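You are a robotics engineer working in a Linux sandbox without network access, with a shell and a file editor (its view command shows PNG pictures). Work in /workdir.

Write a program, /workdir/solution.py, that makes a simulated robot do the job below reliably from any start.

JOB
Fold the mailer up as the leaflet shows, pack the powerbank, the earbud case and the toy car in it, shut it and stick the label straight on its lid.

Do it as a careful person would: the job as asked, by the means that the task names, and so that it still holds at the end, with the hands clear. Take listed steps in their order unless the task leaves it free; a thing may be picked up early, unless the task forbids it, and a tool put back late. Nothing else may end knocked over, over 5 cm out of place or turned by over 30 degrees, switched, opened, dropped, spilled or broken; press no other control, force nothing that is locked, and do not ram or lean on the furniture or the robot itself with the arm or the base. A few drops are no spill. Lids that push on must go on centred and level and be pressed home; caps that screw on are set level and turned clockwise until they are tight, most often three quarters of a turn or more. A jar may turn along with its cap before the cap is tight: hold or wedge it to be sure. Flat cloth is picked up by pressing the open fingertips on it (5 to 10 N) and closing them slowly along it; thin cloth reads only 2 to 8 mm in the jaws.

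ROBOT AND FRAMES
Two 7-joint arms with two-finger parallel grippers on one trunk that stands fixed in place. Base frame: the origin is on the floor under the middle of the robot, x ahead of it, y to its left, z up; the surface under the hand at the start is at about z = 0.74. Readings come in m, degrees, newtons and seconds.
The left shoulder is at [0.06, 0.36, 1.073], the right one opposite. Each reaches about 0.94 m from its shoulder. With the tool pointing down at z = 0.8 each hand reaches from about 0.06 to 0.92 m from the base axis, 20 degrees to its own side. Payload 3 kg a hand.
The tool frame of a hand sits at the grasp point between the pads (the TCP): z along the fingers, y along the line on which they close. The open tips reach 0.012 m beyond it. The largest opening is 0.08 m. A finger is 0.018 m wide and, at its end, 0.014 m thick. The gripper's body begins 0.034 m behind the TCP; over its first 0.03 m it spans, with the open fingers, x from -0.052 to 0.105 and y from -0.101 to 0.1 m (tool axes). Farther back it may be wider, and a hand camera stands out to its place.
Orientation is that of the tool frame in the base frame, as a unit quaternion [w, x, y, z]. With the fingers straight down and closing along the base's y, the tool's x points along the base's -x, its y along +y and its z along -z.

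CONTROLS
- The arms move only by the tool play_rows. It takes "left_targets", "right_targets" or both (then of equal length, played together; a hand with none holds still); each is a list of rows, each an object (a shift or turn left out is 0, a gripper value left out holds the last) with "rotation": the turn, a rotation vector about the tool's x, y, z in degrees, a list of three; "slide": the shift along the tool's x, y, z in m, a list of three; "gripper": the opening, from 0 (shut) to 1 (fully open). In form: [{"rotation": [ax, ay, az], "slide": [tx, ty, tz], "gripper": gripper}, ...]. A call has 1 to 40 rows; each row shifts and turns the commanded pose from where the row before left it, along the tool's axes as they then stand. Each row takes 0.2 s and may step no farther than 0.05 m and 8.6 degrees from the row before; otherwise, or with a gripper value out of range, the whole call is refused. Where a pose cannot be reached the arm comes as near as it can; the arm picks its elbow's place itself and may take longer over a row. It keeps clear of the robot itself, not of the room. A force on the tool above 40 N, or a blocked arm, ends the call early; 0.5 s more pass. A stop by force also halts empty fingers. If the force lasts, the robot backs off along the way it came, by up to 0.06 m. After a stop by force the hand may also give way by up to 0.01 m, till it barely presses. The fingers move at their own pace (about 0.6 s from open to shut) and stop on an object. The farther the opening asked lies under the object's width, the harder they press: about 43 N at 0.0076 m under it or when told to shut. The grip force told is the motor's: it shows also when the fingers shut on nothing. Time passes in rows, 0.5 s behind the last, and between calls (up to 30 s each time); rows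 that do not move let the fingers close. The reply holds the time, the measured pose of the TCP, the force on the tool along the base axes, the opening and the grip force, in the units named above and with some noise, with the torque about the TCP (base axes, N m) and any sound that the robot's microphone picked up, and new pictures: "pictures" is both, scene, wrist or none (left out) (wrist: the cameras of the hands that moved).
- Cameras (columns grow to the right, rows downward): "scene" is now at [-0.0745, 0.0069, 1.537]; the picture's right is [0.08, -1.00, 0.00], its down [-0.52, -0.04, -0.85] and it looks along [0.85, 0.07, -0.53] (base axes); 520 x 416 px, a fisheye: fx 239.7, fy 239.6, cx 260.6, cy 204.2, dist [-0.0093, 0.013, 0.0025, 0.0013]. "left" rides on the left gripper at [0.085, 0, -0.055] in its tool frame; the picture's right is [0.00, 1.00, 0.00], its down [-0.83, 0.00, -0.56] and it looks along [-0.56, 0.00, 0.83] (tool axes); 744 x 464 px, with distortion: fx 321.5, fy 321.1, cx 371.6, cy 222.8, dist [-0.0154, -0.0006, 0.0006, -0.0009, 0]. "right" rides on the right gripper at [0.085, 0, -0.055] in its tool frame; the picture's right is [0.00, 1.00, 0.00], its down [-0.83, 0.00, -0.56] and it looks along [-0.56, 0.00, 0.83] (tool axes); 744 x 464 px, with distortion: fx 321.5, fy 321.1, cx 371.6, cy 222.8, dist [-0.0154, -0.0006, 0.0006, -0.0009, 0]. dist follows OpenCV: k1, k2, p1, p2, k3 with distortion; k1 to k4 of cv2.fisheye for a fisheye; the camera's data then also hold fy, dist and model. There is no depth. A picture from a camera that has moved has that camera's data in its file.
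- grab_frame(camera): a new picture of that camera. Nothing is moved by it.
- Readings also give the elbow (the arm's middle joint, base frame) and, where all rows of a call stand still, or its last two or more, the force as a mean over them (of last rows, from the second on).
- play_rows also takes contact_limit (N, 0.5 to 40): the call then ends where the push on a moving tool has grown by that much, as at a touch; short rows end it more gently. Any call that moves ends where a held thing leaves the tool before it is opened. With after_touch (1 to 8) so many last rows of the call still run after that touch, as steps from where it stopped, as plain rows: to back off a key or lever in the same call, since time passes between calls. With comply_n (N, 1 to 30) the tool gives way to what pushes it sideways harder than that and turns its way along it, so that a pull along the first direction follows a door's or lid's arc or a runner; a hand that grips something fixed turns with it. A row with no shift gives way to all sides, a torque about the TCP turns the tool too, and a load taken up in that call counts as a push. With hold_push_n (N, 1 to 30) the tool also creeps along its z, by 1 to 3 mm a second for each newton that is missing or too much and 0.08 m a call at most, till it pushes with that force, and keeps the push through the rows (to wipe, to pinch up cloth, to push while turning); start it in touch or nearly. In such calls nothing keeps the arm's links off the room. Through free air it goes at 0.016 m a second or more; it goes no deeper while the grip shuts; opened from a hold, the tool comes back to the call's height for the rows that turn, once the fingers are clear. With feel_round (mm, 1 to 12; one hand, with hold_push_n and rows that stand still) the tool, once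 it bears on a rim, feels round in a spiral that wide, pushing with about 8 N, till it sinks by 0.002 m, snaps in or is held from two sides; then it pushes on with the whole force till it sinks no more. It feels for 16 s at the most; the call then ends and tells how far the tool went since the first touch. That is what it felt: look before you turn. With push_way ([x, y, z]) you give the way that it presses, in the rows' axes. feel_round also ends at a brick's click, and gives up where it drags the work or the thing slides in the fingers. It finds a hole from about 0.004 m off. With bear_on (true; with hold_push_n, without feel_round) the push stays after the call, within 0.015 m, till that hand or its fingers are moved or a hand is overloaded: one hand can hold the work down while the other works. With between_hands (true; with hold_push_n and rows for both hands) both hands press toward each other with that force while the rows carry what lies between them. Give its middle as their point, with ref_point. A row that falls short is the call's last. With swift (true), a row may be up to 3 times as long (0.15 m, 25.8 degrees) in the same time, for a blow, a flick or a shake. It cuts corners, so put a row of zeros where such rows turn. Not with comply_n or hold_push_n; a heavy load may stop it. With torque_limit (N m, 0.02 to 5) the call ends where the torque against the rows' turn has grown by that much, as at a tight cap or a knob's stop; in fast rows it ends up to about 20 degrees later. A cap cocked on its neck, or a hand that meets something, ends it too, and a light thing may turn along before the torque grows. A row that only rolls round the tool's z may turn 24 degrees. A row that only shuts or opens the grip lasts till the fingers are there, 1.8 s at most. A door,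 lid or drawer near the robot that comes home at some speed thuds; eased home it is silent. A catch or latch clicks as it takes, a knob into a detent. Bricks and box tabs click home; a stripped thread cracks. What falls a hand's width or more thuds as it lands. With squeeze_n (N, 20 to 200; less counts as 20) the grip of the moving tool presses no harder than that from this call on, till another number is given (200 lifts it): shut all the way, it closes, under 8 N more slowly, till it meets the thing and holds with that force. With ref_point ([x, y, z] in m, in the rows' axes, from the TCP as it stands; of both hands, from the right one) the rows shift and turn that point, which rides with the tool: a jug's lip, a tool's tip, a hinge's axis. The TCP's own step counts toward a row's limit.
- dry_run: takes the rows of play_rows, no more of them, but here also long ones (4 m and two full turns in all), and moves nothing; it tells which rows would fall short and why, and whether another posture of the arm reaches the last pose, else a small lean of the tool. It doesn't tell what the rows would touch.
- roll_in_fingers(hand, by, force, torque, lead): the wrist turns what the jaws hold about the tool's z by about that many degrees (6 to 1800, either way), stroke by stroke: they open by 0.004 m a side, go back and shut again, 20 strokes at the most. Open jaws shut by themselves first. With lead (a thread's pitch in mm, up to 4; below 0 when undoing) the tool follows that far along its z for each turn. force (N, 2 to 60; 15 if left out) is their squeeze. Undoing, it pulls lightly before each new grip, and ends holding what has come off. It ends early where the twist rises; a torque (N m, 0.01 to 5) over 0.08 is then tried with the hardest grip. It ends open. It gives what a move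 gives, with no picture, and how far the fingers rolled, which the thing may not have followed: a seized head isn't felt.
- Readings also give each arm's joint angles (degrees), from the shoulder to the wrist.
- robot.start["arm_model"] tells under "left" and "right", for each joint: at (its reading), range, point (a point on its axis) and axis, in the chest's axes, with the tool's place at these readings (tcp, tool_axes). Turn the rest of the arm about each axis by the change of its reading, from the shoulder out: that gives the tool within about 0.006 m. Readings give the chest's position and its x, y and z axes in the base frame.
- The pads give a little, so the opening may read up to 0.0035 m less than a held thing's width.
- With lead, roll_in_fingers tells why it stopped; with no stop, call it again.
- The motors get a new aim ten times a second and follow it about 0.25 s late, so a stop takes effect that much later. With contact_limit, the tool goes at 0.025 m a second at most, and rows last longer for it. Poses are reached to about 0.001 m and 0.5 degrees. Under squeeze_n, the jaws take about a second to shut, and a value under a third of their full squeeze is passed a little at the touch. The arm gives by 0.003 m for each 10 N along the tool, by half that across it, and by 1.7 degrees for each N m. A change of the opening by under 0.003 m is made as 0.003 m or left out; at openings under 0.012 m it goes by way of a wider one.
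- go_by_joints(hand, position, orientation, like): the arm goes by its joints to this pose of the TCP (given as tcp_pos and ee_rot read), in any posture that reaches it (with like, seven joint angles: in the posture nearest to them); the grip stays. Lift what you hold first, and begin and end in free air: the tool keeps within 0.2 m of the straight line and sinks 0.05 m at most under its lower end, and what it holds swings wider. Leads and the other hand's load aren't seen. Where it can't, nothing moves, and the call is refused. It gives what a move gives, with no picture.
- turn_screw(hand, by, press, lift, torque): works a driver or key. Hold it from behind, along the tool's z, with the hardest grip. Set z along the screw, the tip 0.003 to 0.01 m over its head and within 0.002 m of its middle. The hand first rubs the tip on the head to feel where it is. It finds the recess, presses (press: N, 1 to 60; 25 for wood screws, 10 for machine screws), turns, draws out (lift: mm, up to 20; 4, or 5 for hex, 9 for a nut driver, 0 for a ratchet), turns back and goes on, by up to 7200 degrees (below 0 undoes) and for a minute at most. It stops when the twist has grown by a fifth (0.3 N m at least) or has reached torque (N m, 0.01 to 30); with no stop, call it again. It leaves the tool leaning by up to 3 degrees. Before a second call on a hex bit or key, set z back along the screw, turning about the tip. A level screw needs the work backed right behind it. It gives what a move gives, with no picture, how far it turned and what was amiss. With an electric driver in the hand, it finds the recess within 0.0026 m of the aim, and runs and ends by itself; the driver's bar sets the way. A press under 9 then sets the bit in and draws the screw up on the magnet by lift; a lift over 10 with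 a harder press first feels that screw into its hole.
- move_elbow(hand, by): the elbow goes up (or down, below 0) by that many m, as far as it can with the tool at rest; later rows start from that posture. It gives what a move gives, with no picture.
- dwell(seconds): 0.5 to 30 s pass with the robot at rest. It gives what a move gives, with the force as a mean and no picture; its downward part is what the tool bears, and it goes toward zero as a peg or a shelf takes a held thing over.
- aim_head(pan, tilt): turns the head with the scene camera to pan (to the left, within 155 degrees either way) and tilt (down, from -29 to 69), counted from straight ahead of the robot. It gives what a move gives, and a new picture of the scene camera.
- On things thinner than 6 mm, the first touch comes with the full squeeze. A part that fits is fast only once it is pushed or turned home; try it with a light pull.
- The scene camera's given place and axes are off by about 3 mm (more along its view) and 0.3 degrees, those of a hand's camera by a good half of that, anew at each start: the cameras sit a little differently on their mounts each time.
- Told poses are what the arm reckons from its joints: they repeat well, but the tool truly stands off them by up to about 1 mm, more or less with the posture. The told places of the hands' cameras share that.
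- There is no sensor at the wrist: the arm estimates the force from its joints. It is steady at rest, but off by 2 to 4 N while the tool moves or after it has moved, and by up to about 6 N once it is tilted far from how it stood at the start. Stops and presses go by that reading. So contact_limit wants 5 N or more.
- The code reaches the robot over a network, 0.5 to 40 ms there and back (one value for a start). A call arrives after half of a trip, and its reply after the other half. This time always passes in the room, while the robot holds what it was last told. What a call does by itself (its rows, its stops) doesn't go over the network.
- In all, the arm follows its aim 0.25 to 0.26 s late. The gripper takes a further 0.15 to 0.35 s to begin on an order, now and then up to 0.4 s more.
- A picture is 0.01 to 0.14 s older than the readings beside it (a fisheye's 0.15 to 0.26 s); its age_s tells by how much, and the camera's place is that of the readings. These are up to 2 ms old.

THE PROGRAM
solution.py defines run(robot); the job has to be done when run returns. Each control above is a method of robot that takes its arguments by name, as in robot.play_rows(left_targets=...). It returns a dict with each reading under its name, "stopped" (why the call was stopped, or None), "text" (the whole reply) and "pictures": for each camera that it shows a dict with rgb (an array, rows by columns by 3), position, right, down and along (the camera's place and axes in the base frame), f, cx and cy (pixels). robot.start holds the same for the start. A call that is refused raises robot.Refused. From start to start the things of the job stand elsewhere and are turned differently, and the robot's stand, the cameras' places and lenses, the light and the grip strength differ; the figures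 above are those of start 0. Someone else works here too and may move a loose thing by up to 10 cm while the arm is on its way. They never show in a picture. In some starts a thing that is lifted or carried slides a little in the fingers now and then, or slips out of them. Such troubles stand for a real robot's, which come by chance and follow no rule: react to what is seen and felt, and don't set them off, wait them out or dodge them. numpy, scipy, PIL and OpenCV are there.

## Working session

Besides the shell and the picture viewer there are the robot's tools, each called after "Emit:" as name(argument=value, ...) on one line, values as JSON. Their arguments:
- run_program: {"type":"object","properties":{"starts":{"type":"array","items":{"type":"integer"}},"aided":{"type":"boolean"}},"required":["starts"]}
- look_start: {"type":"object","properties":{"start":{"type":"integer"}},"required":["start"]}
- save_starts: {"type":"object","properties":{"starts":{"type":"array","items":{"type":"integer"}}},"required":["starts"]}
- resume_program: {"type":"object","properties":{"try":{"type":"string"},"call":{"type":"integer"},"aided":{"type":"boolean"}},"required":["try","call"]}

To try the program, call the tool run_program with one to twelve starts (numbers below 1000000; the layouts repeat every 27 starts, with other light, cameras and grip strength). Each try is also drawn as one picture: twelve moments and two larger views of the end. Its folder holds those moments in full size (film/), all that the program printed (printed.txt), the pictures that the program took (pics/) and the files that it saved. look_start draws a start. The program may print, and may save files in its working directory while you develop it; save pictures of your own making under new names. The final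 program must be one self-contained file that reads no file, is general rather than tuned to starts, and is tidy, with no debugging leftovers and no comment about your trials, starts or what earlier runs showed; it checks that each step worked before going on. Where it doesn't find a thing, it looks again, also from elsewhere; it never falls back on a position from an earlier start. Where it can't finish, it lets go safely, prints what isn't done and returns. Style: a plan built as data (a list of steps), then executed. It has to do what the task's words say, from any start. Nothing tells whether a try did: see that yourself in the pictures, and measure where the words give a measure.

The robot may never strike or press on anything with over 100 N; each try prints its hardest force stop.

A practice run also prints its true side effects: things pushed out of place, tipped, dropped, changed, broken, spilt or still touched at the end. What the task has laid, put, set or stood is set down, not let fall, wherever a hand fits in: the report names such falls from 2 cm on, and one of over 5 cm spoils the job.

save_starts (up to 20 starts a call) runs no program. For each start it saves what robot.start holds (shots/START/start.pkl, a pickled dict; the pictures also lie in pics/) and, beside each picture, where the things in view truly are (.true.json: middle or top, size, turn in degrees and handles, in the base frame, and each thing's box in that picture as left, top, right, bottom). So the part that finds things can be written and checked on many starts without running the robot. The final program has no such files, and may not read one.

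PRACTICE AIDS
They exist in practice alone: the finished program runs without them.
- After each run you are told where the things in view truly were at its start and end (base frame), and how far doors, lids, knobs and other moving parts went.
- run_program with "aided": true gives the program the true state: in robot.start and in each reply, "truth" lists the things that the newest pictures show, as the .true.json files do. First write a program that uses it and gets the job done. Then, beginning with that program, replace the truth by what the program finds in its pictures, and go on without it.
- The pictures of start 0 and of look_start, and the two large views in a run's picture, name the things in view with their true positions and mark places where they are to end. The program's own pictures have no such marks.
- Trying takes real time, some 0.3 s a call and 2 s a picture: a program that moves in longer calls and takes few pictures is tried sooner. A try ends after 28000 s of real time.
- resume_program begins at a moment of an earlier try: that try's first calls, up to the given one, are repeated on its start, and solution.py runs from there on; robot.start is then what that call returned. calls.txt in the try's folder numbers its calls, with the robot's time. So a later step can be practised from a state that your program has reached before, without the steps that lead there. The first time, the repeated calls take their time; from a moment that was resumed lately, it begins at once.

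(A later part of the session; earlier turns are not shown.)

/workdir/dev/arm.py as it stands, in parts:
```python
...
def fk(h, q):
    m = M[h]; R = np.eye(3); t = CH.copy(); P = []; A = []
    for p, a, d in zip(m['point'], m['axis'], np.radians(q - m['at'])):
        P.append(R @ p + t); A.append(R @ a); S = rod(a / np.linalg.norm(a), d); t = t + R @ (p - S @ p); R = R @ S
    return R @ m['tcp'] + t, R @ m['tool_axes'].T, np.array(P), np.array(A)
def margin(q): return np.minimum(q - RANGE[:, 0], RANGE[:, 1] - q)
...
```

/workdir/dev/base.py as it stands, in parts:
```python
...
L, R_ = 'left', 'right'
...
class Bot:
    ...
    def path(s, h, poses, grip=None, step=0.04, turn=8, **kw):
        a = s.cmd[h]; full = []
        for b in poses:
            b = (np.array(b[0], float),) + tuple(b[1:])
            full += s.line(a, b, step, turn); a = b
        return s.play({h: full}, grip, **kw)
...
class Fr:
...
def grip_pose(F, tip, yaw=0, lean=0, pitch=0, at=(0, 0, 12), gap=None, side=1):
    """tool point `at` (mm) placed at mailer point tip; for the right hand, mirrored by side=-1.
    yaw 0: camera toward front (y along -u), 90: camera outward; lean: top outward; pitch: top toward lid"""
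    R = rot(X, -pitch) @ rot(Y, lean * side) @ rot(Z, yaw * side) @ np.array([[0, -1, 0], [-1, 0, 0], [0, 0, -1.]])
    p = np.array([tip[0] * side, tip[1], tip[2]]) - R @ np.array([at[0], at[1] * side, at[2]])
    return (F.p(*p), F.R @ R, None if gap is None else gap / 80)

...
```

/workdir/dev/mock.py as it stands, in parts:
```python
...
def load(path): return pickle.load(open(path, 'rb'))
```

Emit:
run_program(starts=[1,2,15,16,21,25], aided=true)

```text
start 1: the program ran to its end; ended at 41 s after 33 calls; force stops 0; side effects: none; picture: runs/048_start1/film.png
truly, at the start (base frame, m): mailer middle [0.504, 0.02, 0.741], turned -100.0 degrees; powerbank middle [0.705, 0.308, 0.75], turned 150.0 degrees; mailer inside top [0.508, 0.019, 0.743], turned -100.0 degrees; earbud case middle [0.401, 0.384, 0.751], turned 15.0 degrees; toy car middle [0.436, 0.502, 0.752], turned -36.0 degrees; label middle [0.468, -0.353, 0.815], turned -94.0 degrees; mailer right outer wall middle [0.481, -0.113, 0.741], turned to -0.0 degrees (shut 90.0, open 0.0); mailer right wall top middle [0.475, -0.148, 0.741], turned to 0.0 degrees (shut 90.0, open 0.0); mailer right front ear middle [0.395, -0.089, 0.741], turned to -0.0 degrees (shut 90.0, open 0.0); mailer right back ear middle [0.571, -0.12, 0.741], turned to 0.0 degrees (shut 90.0, open 0.0); mailer left front ear middle [0.438, 0.159, 0.741], turned to -0.0 degrees (shut 90.0, open 0.0); mailer left inner wall middle [0.539, 0.221, 0.741], turned to 0.0 degrees (shut 90.0, open 0.0); mailer front wall middle [0.415, 0.035, 0.741], turned to 0.0 degrees (shut 90.0, open 0.0); mailer right inner wall middle [0.469, -0.181, 0.741], turned to 0.0 degrees (shut 90.0, open 0.0); mailer back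 wall middle [0.594, 0.004, 0.741], turned to -0.0 degrees (shut 90.0, open 0.0); mailer left wall top middle [0.533, 0.187, 0.741], turned to 0.0 degrees (shut 90.0, open 0.0)
truly, at the end (base frame, m): mailer middle [0.493, 0.019, 0.742], turned -113.0 degrees; powerbank middle [0.705, 0.308, 0.75], turned 150.0 degrees; mailer inside top [0.497, 0.018, 0.743], turned -113.0 degrees; earbud case middle [0.401, 0.384, 0.751], turned 15.0 degrees; toy car middle [0.436, 0.502, 0.752], turned -36.0 degrees; label middle [0.468, -0.353, 0.815], turned -94.0 degrees; mailer lid middle [0.658, -0.051, 0.741], turned to 0.0 degrees (shut 90.0, open 0.0); mailer tuck flap middle [0.737, -0.085, 0.742], turned to 0.0 degrees (shut 90.0, open 0.0); mailer back wall middle [0.577, -0.016, 0.742], turned to -0.0 degrees (shut 90.0, open 0.0); mailer right lid wing middle [0.613, -0.158, 0.742], turned to 0.1 degrees (shut 90.0, open 0.0); mailer left lid wing middle [0.704, 0.054, 0.742], turned to 0.0 degrees (shut 90.0, open 0.0); mailer right back ear middle [0.526, -0.132, 0.742], turned to 0.0 degrees (shut 90.0, open 0.0); mailer left back ear middle [0.625, 0.1, 0.742], turned to 0.0 degrees (shut 90.0, open 0.0); mailer right outer wall middle [0.44, -0.105, 0.742], turned to 0.0 degrees (shut 90.0, open 0.0); mailer left outer wall middle [0.547, 0.143, 0.742], turned to 0.0 degrees (shut 90.0, open 0.0); mailer right wall top middle [0.426, -0.137, 0.742], turned to 0.2 degrees (shut 90.0, open 0.0)
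truly, parts that move: mailer right outer wall turns from 90 (shut) to 0 (open) degrees: -0 at the start, -0 to -0 on the way, 0 at the end; mailer right wall top turns from 90 (shut) to 0 (open) degrees: 0 at the start, 0 to 0.2 on the way, 0.2 at the end; mailer right front ear turns from 90 (shut) to 0 (open) degrees: -0 at the start, -0 to -0 on the way, 0 at the end; mailer right back ear turns from 90 (shut) to 0 (open) degrees: 0 at the start, 0 to 0 on the way, 0 at the end; mailer left front ear turns from 90 (shut) to 0 (open) degrees: -0 at the start, -0 to -0 on the way, 0 at the end; mailer left inner wall turns from 90 (shut) to 0 (open) degrees: 0 at the start, 0 to 0 on the way, 0 at the end; mailer front wall turns from 90 (shut) to 0 (open) degrees: 0 at the start, 0 to 0 on the way, 0 at the end; mailer right inner wall turns from 90 (shut) to 0 (open) degrees: 0 at the start, 0 to 0 on the way, 0 at the end

start 2: the program ran to its end; ended at 42 s after 33 calls; force stops 0; side effects: none; picture: runs/048_start2/film.png
truly, at the start (base frame, m): mailer middle [0.576, -0.048, 0.741], turned -89.0 degrees; powerbank middle [0.841, 0.239, 0.75], turned 125.0 degrees; mailer inside top [0.58, -0.048, 0.743], turned -89.0 degrees; earbud case middle [0.83, 0.375, 0.751], turned -156.0 degrees; toy car middle [0.583, 0.295, 0.752], turned 51.0 degrees; label middle [0.713, -0.383, 0.815], turned -96.0 degrees; mailer right inner wall middle [0.579, -0.252, 0.741], turned to 0.0 degrees (shut 90.0, open 0.0); mailer right wall top middle [0.578, -0.218, 0.741], turned to 0.0 degrees (shut 90.0, open 0.0); mailer right outer wall middle [0.578, -0.183, 0.741], turned to -0.0 degrees (shut 90.0, open 0.0); mailer right front ear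 middle [0.489, -0.176, 0.741], turned to -0.0 degrees (shut 90.0, open 0.0); mailer left inner wall middle [0.572, 0.156, 0.741], turned to 0.0 degrees (shut 90.0, open 0.0); mailer right back ear middle [0.667, -0.173, 0.741], turned to 0.0 degrees (shut 90.0, open 0.0); mailer left wall top middle [0.573, 0.122, 0.741], turned to 0.0 degrees (shut 90.0, open 0.0); mailer left outer wall middle [0.573, 0.087, 0.741], turned to -0.0 degrees (shut 90.0, open 0.0); label feeder middle [0.752, -0.387, 0.777], turned -96.0 degrees; mailer left back ear middle [0.663, 0.079, 0.741], turned to 0.0 degrees (shut 90.0, open 0.0)
truly, at the end (base frame, m): mailer middle [0.559, -0.051, 0.742], turned -104.0 degrees; powerbank middle [0.841, 0.239, 0.75], turned 125.0 degrees; mailer inside top [0.562, -0.052, 0.743], turned -104.0 degrees; earbud case middle [0.83, 0.375, 0.751], turned -156.0 degrees; toy car middle [0.583, 0.295, 0.752], turned 51.0 degrees; label middle [0.713, -0.383, 0.815], turned -96.0 degrees; mailer lid middle [0.733, -0.094, 0.741], turned to 0.0 degrees (shut 90.0, open 0.0); mailer tuck flap middle [0.815, -0.115, 0.742], turned to 0.0 degrees (shut 90.0, open 0.0); mailer back wall middle [0.647, -0.073, 0.742], turned to -0.0 degrees (shut 90.0, open 0.0); mailer right lid wing middle [0.706, -0.207, 0.742], turned to 0.1 degrees (shut 90.0, open 0.0); mailer left lid wing middle [0.761, 0.017, 0.742], turned to 0.0 degrees (shut 90.0, open 0.0); mailer right back ear middle [0.615, -0.195, 0.742], turned to 0.0 degrees (shut 90.0, open 0.0); mailer left back ear middle [0.676, 0.05, 0.742], turned to 0.0 degrees (shut 90.0, open 0.0); mailer right outer wall middle [0.526, -0.182, 0.742], turned to 0.0 degrees (shut 90.0, open 0.0); mailer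 left outer wall middle [0.591, 0.08, 0.742], turned to 0.0 degrees (shut 90.0, open 0.0); mailer left wall top middle [0.6, 0.114, 0.742], turned to 0.0 degrees (shut 90.0, open 0.0)
truly, parts that move: mailer right inner wall turns from 90 (shut) to 0 (open) degrees: 0 at the start, 0 to 0 on the way, 0 at the end; mailer right wall top turns from 90 (shut) to 0 (open) degrees: 0 at the start, 0 to 0.2 on the way, 0.2 at the end; mailer right outer wall turns from 90 (shut) to 0 (open) degrees: -0 at the start, -0 to -0 on the way, 0 at the end; mailer right front ear turns from 90 (shut) to 0 (open) degrees: -0 at the start, -0 to -0 on the way, -0 at the end; mailer left inner wall turns from 90 (shut) to 0 (open) degrees: 0 at the start, 0 to 0 on the way, 0 at the end; mailer right back ear turns from 90 (shut) to 0 (open) degrees: 0 at the start, 0 to 0 on the way, 0 at the end; mailer left wall top turns from 90 (shut) to 0 (open) degrees: 0 at the start, 0 to 0 on the way, 0 at the end; mailer left outer wall turns from 90 (shut) to 0 (open) degrees: -0 at the start, -0 to -0 on the way, 0 at the end

start 15: the program ran to its end; ended at 42 s after 33 calls; force stops 0; side effects: none; picture: runs/048_start15/film.png
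truly, at the start (base frame, m): mailer middle [0.479, -0.049, 0.741], turned -102.0 degrees; powerbank middle [0.394, 0.412, 0.75], turned 177.0 degrees; mailer inside top [0.483, -0.049, 0.743], turned -102.0 degrees; earbud case middle [0.407, 0.277, 0.751], turned 147.0 degrees; toy car middle [0.523, 0.359, 0.752], turned -167.0 degrees; label middle [0.573, -0.382, 0.815], turned -81.0 degrees; mailer right lid wing middle [0.632, -0.198, 0.741], turned to 0.0 degrees (shut 90.0, open 0.0); mailer right back ear middle [0.541, -0.19, 0.741], turned to 0.0 degrees (shut 90.0, open 0.0); label feeder middle [0.613, -0.376, 0.777], turned -81.0 degrees; mailer lid middle [0.655, -0.085, 0.741], turned to -0.0 degrees (shut 90.0, open 0.0); mailer back wall middle [0.568, -0.067, 0.741], turned to -0.0 degrees (shut 90.0, open 0.0); mailer right outer wall middle [0.452, -0.181, 0.741], turned to -0.0 degrees (shut 90.0, open 0.0); mailer right wall top middle [0.445, -0.215, 0.741], turned to 0.0 degrees (shut 90.0, open 0.0); mailer right inner wall middle [0.438, -0.249, 0.741], turned to 0.0 degrees (shut 90.0, open 0.0); mailer left inner wall middle [0.52, 0.151, 0.741], turned to 0.0 degrees (shut 90.0, open 0.0); mailer tuck flap middle [0.738, -0.102, 0.741], turned to -0.0 degrees (shut 90.0, open 0.0)
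truly, at the end (base frame, m): mailer middle [0.464, -0.056, 0.742], turned -114.0 degrees; powerbank middle [0.394, 0.412, 0.75], turned 177.0 degrees; mailer inside top [0.467, -0.057, 0.743], turned -114.0 degrees; earbud case middle [0.407, 0.277, 0.751], turned 147.0 degrees; toy car middle [0.523, 0.359, 0.752], turned -167.0 degrees; label middle [0.573, -0.382, 0.815], turned -81.0 degrees; mailer lid middle [0.627, -0.129, 0.741], turned to 0.0 degrees (shut 90.0, open 0.0); mailer tuck flap middle [0.705, -0.164, 0.742], turned to 0.0 degrees (shut 90.0, open 0.0); mailer back wall middle [0.546, -0.093, 0.742], turned to -0.0 degrees (shut 90.0, open 0.0); mailer right lid wing middle [0.58, -0.235, 0.742], turned to 0.0 degrees (shut 90.0, open 0.0); mailer left lid wing middle [0.675, -0.024, 0.742], turned to 0.1 degrees (shut 90.0, open 0.0); mailer right back ear middle [0.493, -0.207, 0.742], turned to 0.1 degrees (shut 90.0, open 0.0); mailer left back ear middle [0.597, 0.023, 0.742], turned to 0.0 degrees (shut 90.0, open 0.0); mailer right outer wall middle [0.408, -0.179, 0.742], turned to 0.0 degrees (shut 90.0, open 0.0); label feeder middle [0.613, -0.376, 0.777], turned -81.0 degrees; mailer left outer wall middle [0.519, 0.068, 0.742], turned to 0.0 degrees (shut 90.0, open 0.0)
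truly, parts that move: mailer right lid wing turns from 90 (shut) to 0 (open) degrees: 0 at the start, 0 to 0 on the way, 0 at the end; mailer right back ear turns from 90 (shut) to 0 (open) degrees: 0 at the start, 0 to 0.1 on the way, 0.1 at the end; mailer lid turns from 90 (shut) to 0 (open) degrees: -0 at the start, -0 to -0 on the way, 0 at the end; mailer back wall turns from 90 (shut) to 0 (open) degrees: -0 at the start, -0 to -0 on the way, -0 at the end; mailer right outer wall turns from 90 (shut) to 0 (open) degrees: -0 at the start, -0 to -0 on the way, 0 at the end; mailer right wall top turns from 90 (shut) to 0 (open) degrees: 0 at the start, 0 to 0.2 on the way, 0.2 at the end; mailer right inner wall turns from 90 (shut) to 0 (open) degrees: 0 at the start, 0 to 0 on the way, 0 at the end; mailer left inner wall turns from 90 (shut) to 0 (open) degrees: 0 at the start, 0 to 0 on the way, 0 at the end

start 16: the program ran to its end; ended at 21 s after 16 calls; force stops 1, the hardest at 40 N; side effects: post box right side is still touched; picture: runs/048_start16/film.png
truly, at the start (base frame, m): mailer middle [0.605, 0.038, 0.741], turned 176.0 degrees; powerbank middle [0.61, 0.286, 0.75], turned 92.0 degrees; mailer inside top [0.605, 0.034, 0.743], turned 176.0 degrees; earbud case middle [0.542, 0.381, 0.751], turned -152.0 degrees; toy car middle [0.741, 0.271, 0.752], turned -144.0 degrees; label middle [0.571, -0.41, 0.815], turned -90.0 degrees; mailer lid middle [0.592, -0.141, 0.741], turned to -0.0 degrees (shut 90.0, open 0.0); mailer back wall middle [0.599, -0.052, 0.741], turned to -0.0 degrees (shut 90.0, open 0.0); mailer left lid wing middle [0.707, -0.15, 0.741], turned to 0.0 degrees (shut 90.0, open 0.0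); mailer left back ear middle [0.725, -0.06, 0.741], turned to 0.0 degrees (shut 90.0, open 0.0); mailer right front ear middle [0.485, 0.136, 0.741], turned to -0.0 degrees (shut 90.0, open 0.0); mailer tuck flap middle [0.587, -0.226, 0.741], turned to -0.0 degrees (shut 90.0, open 0.0); mailer left outer wall middle [0.74, 0.029, 0.741], turned to -0.0 degrees (shut 90.0, open 0.0); mailer front wall middle [0.611, 0.128, 0.741], turned to 0.0 degrees (shut 90.0, open 0.0); mailer right lid wing middle [0.477, -0.134, 0.741], turned to 0.0 degrees (shut 90.0, open 0.0); mailer right back ear middle [0.473, -0.042, 0.741], turned to 0.0 degrees (shut 90.0, open 0.0)
truly, at the end (base frame, m): mailer middle [0.61, 0.035, 0.742], turned 169.0 degrees; powerbank middle [0.61, 0.286, 0.75], turned 92.0 degrees; mailer inside top [0.609, 0.031, 0.743], turned 169.0 degrees; earbud case middle [0.542, 0.381, 0.751], turned -152.0 degrees; toy car middle [0.741, 0.271, 0.752], turned -144.0 degrees; mailer right outer wall middle [0.477, 0.061, 0.741], turned to -0.0 degrees (shut 90.0, open 0.0); mailer right wall top middle [0.443, 0.068, 0.742], turned to 0.2 degrees (shut 90.0, open 0.0); mailer right inner wall middle [0.409, 0.074, 0.742], turned to 0.0 degrees (shut 90.0, open 0.0); mailer right front ear middle [0.503, 0.147, 0.742], turned to -0.0 degrees (shut 90.0, open 0.0); mailer right back ear middle [0.469, -0.028, 0.742], turned to 0.0 degrees (shut 90.0, open 0.0); mailer front wall middle [0.627, 0.123, 0.742], turned to 0.0 degrees (shut 90.0, open 0.0); mailer back wall middle [0.592, -0.054, 0.741], turned to -0.0 degrees (shut 90.0, open 0.0); mailer right lid wing middle [0.462, -0.12, 0.742], turned to 0.0 degrees (shut 90.0, open 0.0); mailer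 lid middle [0.575, -0.141, 0.741], turned to 0.0 degrees (shut 90.0, open 0.0); mailer left outer wall middle [0.742, 0.009, 0.742], turned to 0.0 degrees (shut 90.0, open 0.0); mailer left front ear middle [0.751, 0.098, 0.742], turned to 0.0 degrees (shut 90.0, open 0.0)
truly, parts that move: mailer lid turns from 90 (shut) to 0 (open) degrees: -0 at the start, -0 to -0 on the way, 0 at the end; mailer back wall turns from 90 (shut) to 0 (open) degrees: -0 at the start, -0 to -0 on the way, -0 at the end; mailer left lid wing turns from 90 (shut) to 0 (open) degrees: 0 at the start, 0 to 0 on the way, 0 at the end; mailer left back ear turns from 90 (shut) to 0 (open) degrees: 0 at the start, 0 to 0 on the way, 0 at the end; mailer right front ear turns from 90 (shut) to 0 (open) degrees: -0 at the start, -0 to -0 on the way, -0 at the end; mailer tuck flap turns from 90 (shut) to 0 (open) degrees: -0 at the start, -0 to -0 on the way, -0 at the end; mailer left outer wall turns from 90 (shut) to 0 (open) degrees: -0 at the start, -0 to -0 on the way, 0 at the end; mailer front wall turns from 90 (shut) to 0 (open) degrees: 0 at the start, 0 to 0 on the way, 0 at the end

start 21: the program ran to its end; ended at 44 s after 33 calls; force stops 0; side effects: none; picture: runs/048_start21/film.png
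truly, at the start (base frame, m): mailer middle [0.516, -0.044, 0.741], turned -103.0 degrees; powerbank middle [0.708, 0.167, 0.75], turned 153.0 degrees; mailer inside top [0.52, -0.045, 0.743], turned -103.0 degrees; earbud case middle [0.394, 0.207, 0.751], turned -119.0 degrees; toy car middle [0.567, 0.254, 0.752], turned -64.0 degrees; label middle [0.696, -0.432, 0.815], turned -56.0 degrees; mailer right lid wing middle [0.666, -0.197, 0.741], turned to 0.0 degrees (shut 90.0, open 0.0); mailer right back ear middle [0.575, -0.187, 0.741], turned to 0.0 degrees (shut 90.0, open 0.0); mailer left inner wall middle [0.561, 0.155, 0.741], turned to 0.0 degrees (shut 90.0, open 0.0); mailer left wall top middle [0.553, 0.121, 0.741], turned to 0.0 degrees (shut 90.0, open 0.0); mailer lid middle [0.691, -0.084, 0.741], turned to -0.0 degrees (shut 90.0, open 0.0); mailer left outer wall middle [0.546, 0.088, 0.741], turned to -0.0 degrees (shut 90.0, open 0.0); mailer back wall middle [0.604, -0.064, 0.741], turned to -0.0 degrees (shut 90.0, open 0.0); mailer right outer wall middle [0.486, -0.176, 0.741], turned to -0.0 degrees (shut 90.0, open 0.0); mailer left front ear middle [0.457, 0.099, 0.741], turned to -0.0 degrees (shut 90.0, open 0.0); mailer right wall top middle [0.478, -0.21, 0.741], turned to 0.0 degrees (shut 90.0, open 0.0)
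truly, at the end (base frame, m): mailer middle [0.5, -0.049, 0.742], turned -115.0 degrees; powerbank middle [0.708, 0.167, 0.75], turned 153.0 degrees; mailer inside top [0.504, -0.05, 0.743], turned -115.0 degrees; earbud case middle [0.394, 0.207, 0.751], turned -119.0 degrees; toy car middle [0.567, 0.254, 0.752], turned -64.0 degrees; label middle [0.696, -0.432, 0.815], turned -56.0 degrees; mailer lid middle [0.662, -0.126, 0.741], turned to 0.0 degrees (shut 90.0, open 0.0); mailer tuck flap middle [0.739, -0.162, 0.742], turned to 0.0 degrees (shut 90.0, open 0.0); mailer back wall middle [0.582, -0.088, 0.742], turned to -0.0 degrees (shut 90.0, open 0.0); mailer right lid wing middle [0.614, -0.23, 0.742], turned to 0.0 degrees (shut 90.0, open 0.0); mailer left lid wing middle [0.713, -0.022, 0.742], turned to 0.0 degrees (shut 90.0, open 0.0); mailer right back ear middle [0.527, -0.201, 0.742], turned to 0.0 degrees (shut 90.0, open 0.0); mailer left back ear middle [0.635, 0.027, 0.742], turned to 0.0 degrees (shut 90.0, open 0.0); mailer right outer wall middle [0.442, -0.171, 0.742], turned to 0.0 degrees (shut 90.0, open 0.0); mailer left outer wall middle [0.558, 0.073, 0.742], turned to 0.0 degrees (shut 90.0, open 0.0); mailer left wall top middle [0.573, 0.105, 0.742], turned to 0.0 degrees (shut 90.0, open 0.0)
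truly, parts that move: mailer right lid wing turns from 90 (shut) to 0 (open) degrees: 0 at the start, 0 to 0 on the way, 0 at the end; mailer right back ear turns from 90 (shut) to 0 (open) degrees: 0 at the start, 0 to 0 on the way, 0 at the end; mailer left inner wall turns from 90 (shut) to 0 (open) degrees: 0 at the start, 0 to 0 on the way, 0 at the end; mailer left wall top turns from 90 (shut) to 0 (open) degrees: 0 at the start, 0 to 0 on the way, 0 at the end; mailer lid turns from 90 (shut) to 0 (open) degrees: -0 at the start, -0 to -0 on the way, 0 at the end; mailer left outer wall turns from 90 (shut) to 0 (open) degrees: -0 at the start, -0 to -0 on the way, 0 at the end; mailer back wall turns from 90 (shut) to 0 (open) degrees: -0 at the start, -0 to -0 on the way, -0 at the end; mailer right outer wall turns from 90 (shut) to 0 (open) degrees: -0 at the start, -0 to -0 on the way, 0 at the end

start 25: the program ran to its end; ended at 41 s after 33 calls; force stops 0; side effects: none; picture: runs/048_start25/film.png
truly, at the start (base frame, m): mailer middle [0.426, 0.036, 0.741], turned -91.0 degrees; powerbank middle [0.518, 0.45, 0.75], turned 143.0 degrees; mailer inside top [0.43, 0.036, 0.743], turned -91.0 degrees; earbud case middle [0.543, 0.284, 0.751], turned 46.0 degrees; toy car middle [0.377, 0.463, 0.752], turned 3.0 degrees; label middle [0.57, -0.261, 0.815], turned -58.0 degrees; mailer lid middle [0.605, 0.033, 0.741], turned to -0.0 degrees (shut 90.0, open 0.0); mailer back wall middle [0.516, 0.035, 0.741], turned to -0.0 degrees (shut 90.0, open 0.0); mailer right lid wing middle [0.604, -0.082, 0.741], turned to 0.0 degrees (shut 90.0, open 0.0); mailer right back ear middle [0.513, -0.092, 0.741], turned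 to 0.0 degrees (shut 90.0, open 0.0); mailer tuck flap middle [0.691, 0.032, 0.741], turned to -0.0 degrees (shut 90.0, open 0.0); mailer left lid wing middle [0.608, 0.148, 0.741], turned to 0.0 degrees (shut 90.0, open 0.0); mailer left back ear middle [0.517, 0.161, 0.741], turned to 0.0 degrees (shut 90.0, open 0.0); mailer right outer wall middle [0.424, -0.099, 0.741], turned to -0.0 degrees (shut 90.0, open 0.0); mailer right wall top middle [0.423, -0.134, 0.741], turned to 0.0 degrees (shut 90.0, open 0.0); label feeder middle [0.604, -0.24, 0.777], turned -58.0 degrees
truly, at the end (base frame, m): mailer middle [0.414, 0.029, 0.742], turned -104.0 degrees; powerbank middle [0.518, 0.45, 0.75], turned 143.0 degrees; mailer inside top [0.418, 0.028, 0.743], turned -104.0 degrees; earbud case middle [0.546, 0.286, 0.751], turned 48.0 degrees; toy car middle [0.377, 0.463, 0.752], turned 3.0 degrees; label middle [0.57, -0.261, 0.815], turned -58.0 degrees; mailer lid middle [0.588, -0.014, 0.741], turned to 0.0 degrees (shut 90.0, open 0.0); mailer tuck flap middle [0.671, -0.034, 0.742], turned to 0.0 degrees (shut 90.0, open 0.0); mailer back wall middle [0.502, 0.007, 0.742], turned to -0.0 degrees (shut 90.0, open 0.0); mailer right lid wing middle [0.562, -0.126, 0.742], turned to 0.1 degrees (shut 90.0, open 0.0); mailer left lid wing middle [0.617, 0.098, 0.742], turned to 0.0 degrees (shut 90.0, open 0.0); mailer right back ear middle [0.471, -0.115, 0.742], turned to 0.0 degrees (shut 90.0, open 0.0); mailer left back ear middle [0.531, 0.13, 0.742], turned to 0.1 degrees (shut 90.0, open 0.0); label feeder middle [0.604, -0.24, 0.777], turned -58.0 degrees; mailer right outer wall middle [0.382, -0.102, 0.742], turned to 0.0 degrees (shut 90.0, open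 0.0); mailer left outer wall middle [0.447, 0.16, 0.742], turned to 0.0 degrees (shut 90.0, open 0.0)
truly, parts that move: mailer lid turns from 90 (shut) to 0 (open) degrees: -0 at the start, -0 to -0 on the way, 0 at the end; mailer back wall turns from 90 (shut) to 0 (open) degrees: -0 at the start, -0 to -0 on the way, -0 at the end; mailer right lid wing turns from 90 (shut) to 0 (open) degrees: 0 at the start, 0 to 0.1 on the way, 0.1 at the end; mailer right back ear turns from 90 (shut) to 0 (open) degrees: 0 at the start, 0 to 0 on the way, 0 at the end; mailer tuck flap turns from 90 (shut) to 0 (open) degrees: -0 at the start, -0 to -0 on the way, 0 at the end; mailer left lid wing turns from 90 (shut) to 0 (open) degrees: 0 at the start, 0 to 0 on the way, 0 at the end; mailer left back ear turns from 90 (shut) to 0 (open) degrees: 0 at the start, 0 to 0.1 on the way, 0.1 at the end; mailer right outer wall turns from 90 (shut) to 0 (open) degrees: -0 at the start, -0 to -0 on the way, 0 at the end
```

```bash
cd /workdir; for d in $(ls -d runs/* | tail -6); do echo $d $(stat -c %y $d/calls.txt $d/pics/000_scene.png); grep -v "^ t\|^hold" $d/log.txt | cut -c1-120 | tr '\n' ' '; echo; done
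```

```text
runs/048_start1 1970-01-01 00:00:00.000000000 +0000 1970-01-01 00:00:00.000000000 +0000
== dragtest 0.0      >   [[0.504, 0.02, 0.741], -100.0, 0]      >   [[0.504, 0.02, 0.741], -100.0, 0] want [0.505 0.005 0.74 ] -76.0      >   [[0.508, 0.014, 0.742], -96.0, 0] want [0.512 0.028 0.74 ] -120.00000000000001      >   [[0.508, 0.029, 0.742], -111.0, 0] want [0.506 0.015 0.74 ] -87.00000000000001      >   [[0.509, 0.031, 0.742], -104.0, 0] want [0.515 0.044 0.74 ] -128.0      >   [[0.493, 0.019, 0.742], -113.0, 0] 
runs/048_start15 1970-01-01 00:00:00.000000000 +0000 1970-01-01 00:00:00.000000000 +0000
== dragtest 0.0      >   [[0.479, -0.049, 0.741], -102.0, 0]      >   [[0.479, -0.049, 0.741], -102.0, 0] want [ 0.479 -0.064  0.74 ] -78.0      >   [[0.479, -0.054, 0.741], -99.0, 0] want [ 0.484 -0.04   0.74 ] -123.0      >   [[0.482, -0.043, 0.742], -113.0, 0] want [ 0.479 -0.057  0.74 ] -89.0      >   [[0.481, -0.042, 0.742], -106.0, 0] want [ 0.488 -0.029  0.74 ] -130.0      >   [[0.464, -0.056, 0.742], -114.0, 0] 
runs/048_start16 1970-01-01 00:00:00.000000000 +0000 1970-01-01 00:00:00.000000000 +0000
== dragtest 0.0      >   [[0.605, 0.038, 0.741], 176.0, 0]      >   [[0.605, 0.038, 0.741], 176.0, 0] want [0.591 0.036 0.74 ] 200.0      >   [[0.6, 0.032, 0.742], 179.0, 0]   ! ['stopped in row 8 (right hand): the force on the tool passed its limit at 40 N (the readings are from after the sto ABORT t21 L[155.8 -384.9 280.1] f[1 1 -1] w80 R[118.7 -37.1 15.2] f[1 3 -1] w80 Jl[-18 -23 10 150 5 52 -12] Jr[57 40 -11 [-18.4, -23.3, 9.7, 150.5, 4.8, 52.5, -12.4] [56.9, 40.2, -10.7, 112.7, 14.6, 28.4, 52.8] 
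runs/048_start2 1970-01-01 00:00:00.000000000 +0000 1970-01-01 00:00:00.000000000 +0000
== dragtest 0.0      >   [[0.576, -0.048, 0.741], -89.0, 0]      >   [[0.576, -0.048, 0.741], -89.0, 0] want [ 0.579 -0.062  0.74 ] -65.00000000000001      >   [[0.578, -0.054, 0.742], -86.0, 0] want [ 0.58 -0.04  0.74] -110.0      >   [[0.574, -0.038, 0.742], -101.0, 0] want [ 0.574 -0.053  0.74 ] -77.0      >   [[0.572, -0.036, 0.742], -95.0, 0] want [ 0.576 -0.022  0.74 ] -119.0      >   [[0.559, -0.051, 0.742], -104.0, 0] 
runs/048_start21 1970-01-01 00:00:00.000000000 +0000 1970-01-01 00:00:00.000000000 +0000
== dragtest 0.0      >   [[0.516, -0.044, 0.741], -103.0, 0]      >   [[0.516, -0.044, 0.741], -103.0, 0] want [ 0.516 -0.059  0.74 ] -79.0      >   [[0.517, -0.05, 0.742], -100.0, 0] want [ 0.522 -0.037  0.74 ] -124.0      >   [[0.518, -0.037, 0.742], -114.0, 0] want [ 0.515 -0.051  0.74 ] -90.00000000000001      >   [[0.518, -0.036, 0.741], -107.0, 0] want [ 0.525 -0.023  0.74 ] -131.0      >   [[0.5, -0.049, 0.742], -115.0, 0] 
runs/048_start25 1970-01-01 00:00:00.000000000 +0000 1970-01-01 00:00:00.000000000 +0000
== dragtest 0.0      >   [[0.426, 0.036, 0.741], -91.0, 0]      >   [[0.426, 0.036, 0.741], -91.0, 0] want [0.429 0.022 0.74 ] -67.0      >   [[0.428, 0.031, 0.742], -88.0, 0] want [0.431 0.045 0.74 ] -112.0      >   [[0.428, 0.043, 0.742], -102.0, 0] want [0.428 0.028 0.74 ] -78.0      >   [[0.428, 0.044, 0.742], -95.0, 0] want [0.432 0.058 0.74 ] -119.0      >   [[0.414, 0.029, 0.742], -104.0, 0] 
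```

```bash
cd /workdir
cat > dev/k2.py <<'E'
import sys; sys.path.insert(0,'dev')
from base import *
import arm
from scipy.optimize import least_squares
LAY=pickle.load(open('dev/lay.pkl','rb'))
rng=np.random.default_rng(0)
def best(h,p,R,n=6):
    out=(-1,None)
    for i in range(n):
        def f(q):
            a,S,_,_=arm.fk(h,q); return np.r_[(p-a)*300,Rot.from_matrix(R@S.T).as_rotvec()*100,np.exp(-arm.margin(q)/15)]
        r=least_squares(f,rng.uniform(*arm.RANGE.T*.7+[[8],[-8]]),bounds=arm.RANGE.T,max_nfev=40)
        if np.abs(r.fun[:6]).max()<.3 and arm.margin(r.x).min()>out[0]: out=(round(arm.margin(r.x).min()),r.x.round().astype(int).tolist())
    return out
for s in (1,22,24,26,8,9,7):
    l=LAY[s]['label']; F=Fr(l[:2],l[2]); print(s,l)
    for h in (R_,L):
        print('   ',h,[best(h,*grip_pose(F,(0,-45,80),yaw,0,-45)[:2]) for yaw in (90,-90)])
for x,y in ((.45,0),(.45,.13),(.54,0)):
    print(x,y,[best(R_,*grip_pose(Fr((x,y),-90),(0,-40,80),yaw,0,-45)[:2]) for yaw in (90,-90)])
E
time python3 dev/k2.py
```

```text
1 (0.468, -0.353, -94.0)
    right [(5, [-101, 42, 77, 167, -159, 43, 30]), (5, [80, -42, -103, 167, -159, 43, -150])]
    left [(42, [68, 57, 2, 72, -63, 48, -162]), (42, [70, 57, -2, 72, -59, 47, 17])]
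22 (0.428, -0.459, -127.0)
    right [(9, [-94, -11, 92, 165, -144, 27, 91]), (10, [111, 71, -58, 164, 148, 23, 48])]
    left [(25, [59, 65, 15, 63, -78, 31, -184]), (35, [68, 64, 0, 64, -63, 24, -7])]
24 (0.523, -0.315, -99.0)
    right [(17, [112, -24, -111, 157, -146, 40, 52]), (15, [114, 74, -65, 155, 149, 32, 28])]
    left [(46, [56, 53, 9, 80, -76, 42, -161]), (46, [69, 53, -10, 81, -60, 33, 15])]
26 (0.537, -0.22, -111.0)
    right [(31, [85, 27, -59, 143, -114, 14, 77]), (35, [110, 62, -57, 139, 122, 3, 61])]
    left [(54, [54, 40, -2, 102, -96, 21, -149]), (58, [46, 41, 7, 102, -100, 25, 30])]
8 (0.56, -0.4, -96.0)
    right [(13, [-98, 61, 71, 153, -151, 44, 7]), (13, [83, -58, -110, 153, -151, 43, -171])]
    left [(-1, None), (-1, None)]
9 (0.793, -0.343, -72.0)
    right [(37, [-53, 62, 49, 102, -122, 7, -24]), (43, [25, 41, -25, 107, 121, 23, -29])]
    left [(-1, None), (-1, None)]
7 (0.68, -0.468, -95.0)
    right [(22, [-85, 63, 65, 128, -142, 31, -4]), (22, [50, 44, -54, 128, 142, 30, -25])]
    left [(-1, None), (-1, None)]
0.45 0 [(34, [49, 18, 3, 140, -103, 35, 57]), (34, [15, 22, 37, 140, -107, 46, -126])]
0.45 0.13 [(53, [55, 29, 6, 121, -87, 41, 45]), (53, [38, 32, 25, 121, -93, 49, -135])]
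0.54 0 [(45, [50, 24, -8, 129, -106, 27, 53]), (43, [-4, 34, 48, 131, -114, 50, -137])]
real	0m12.023s
user	0m11.979s
sys	0m0.097s
```

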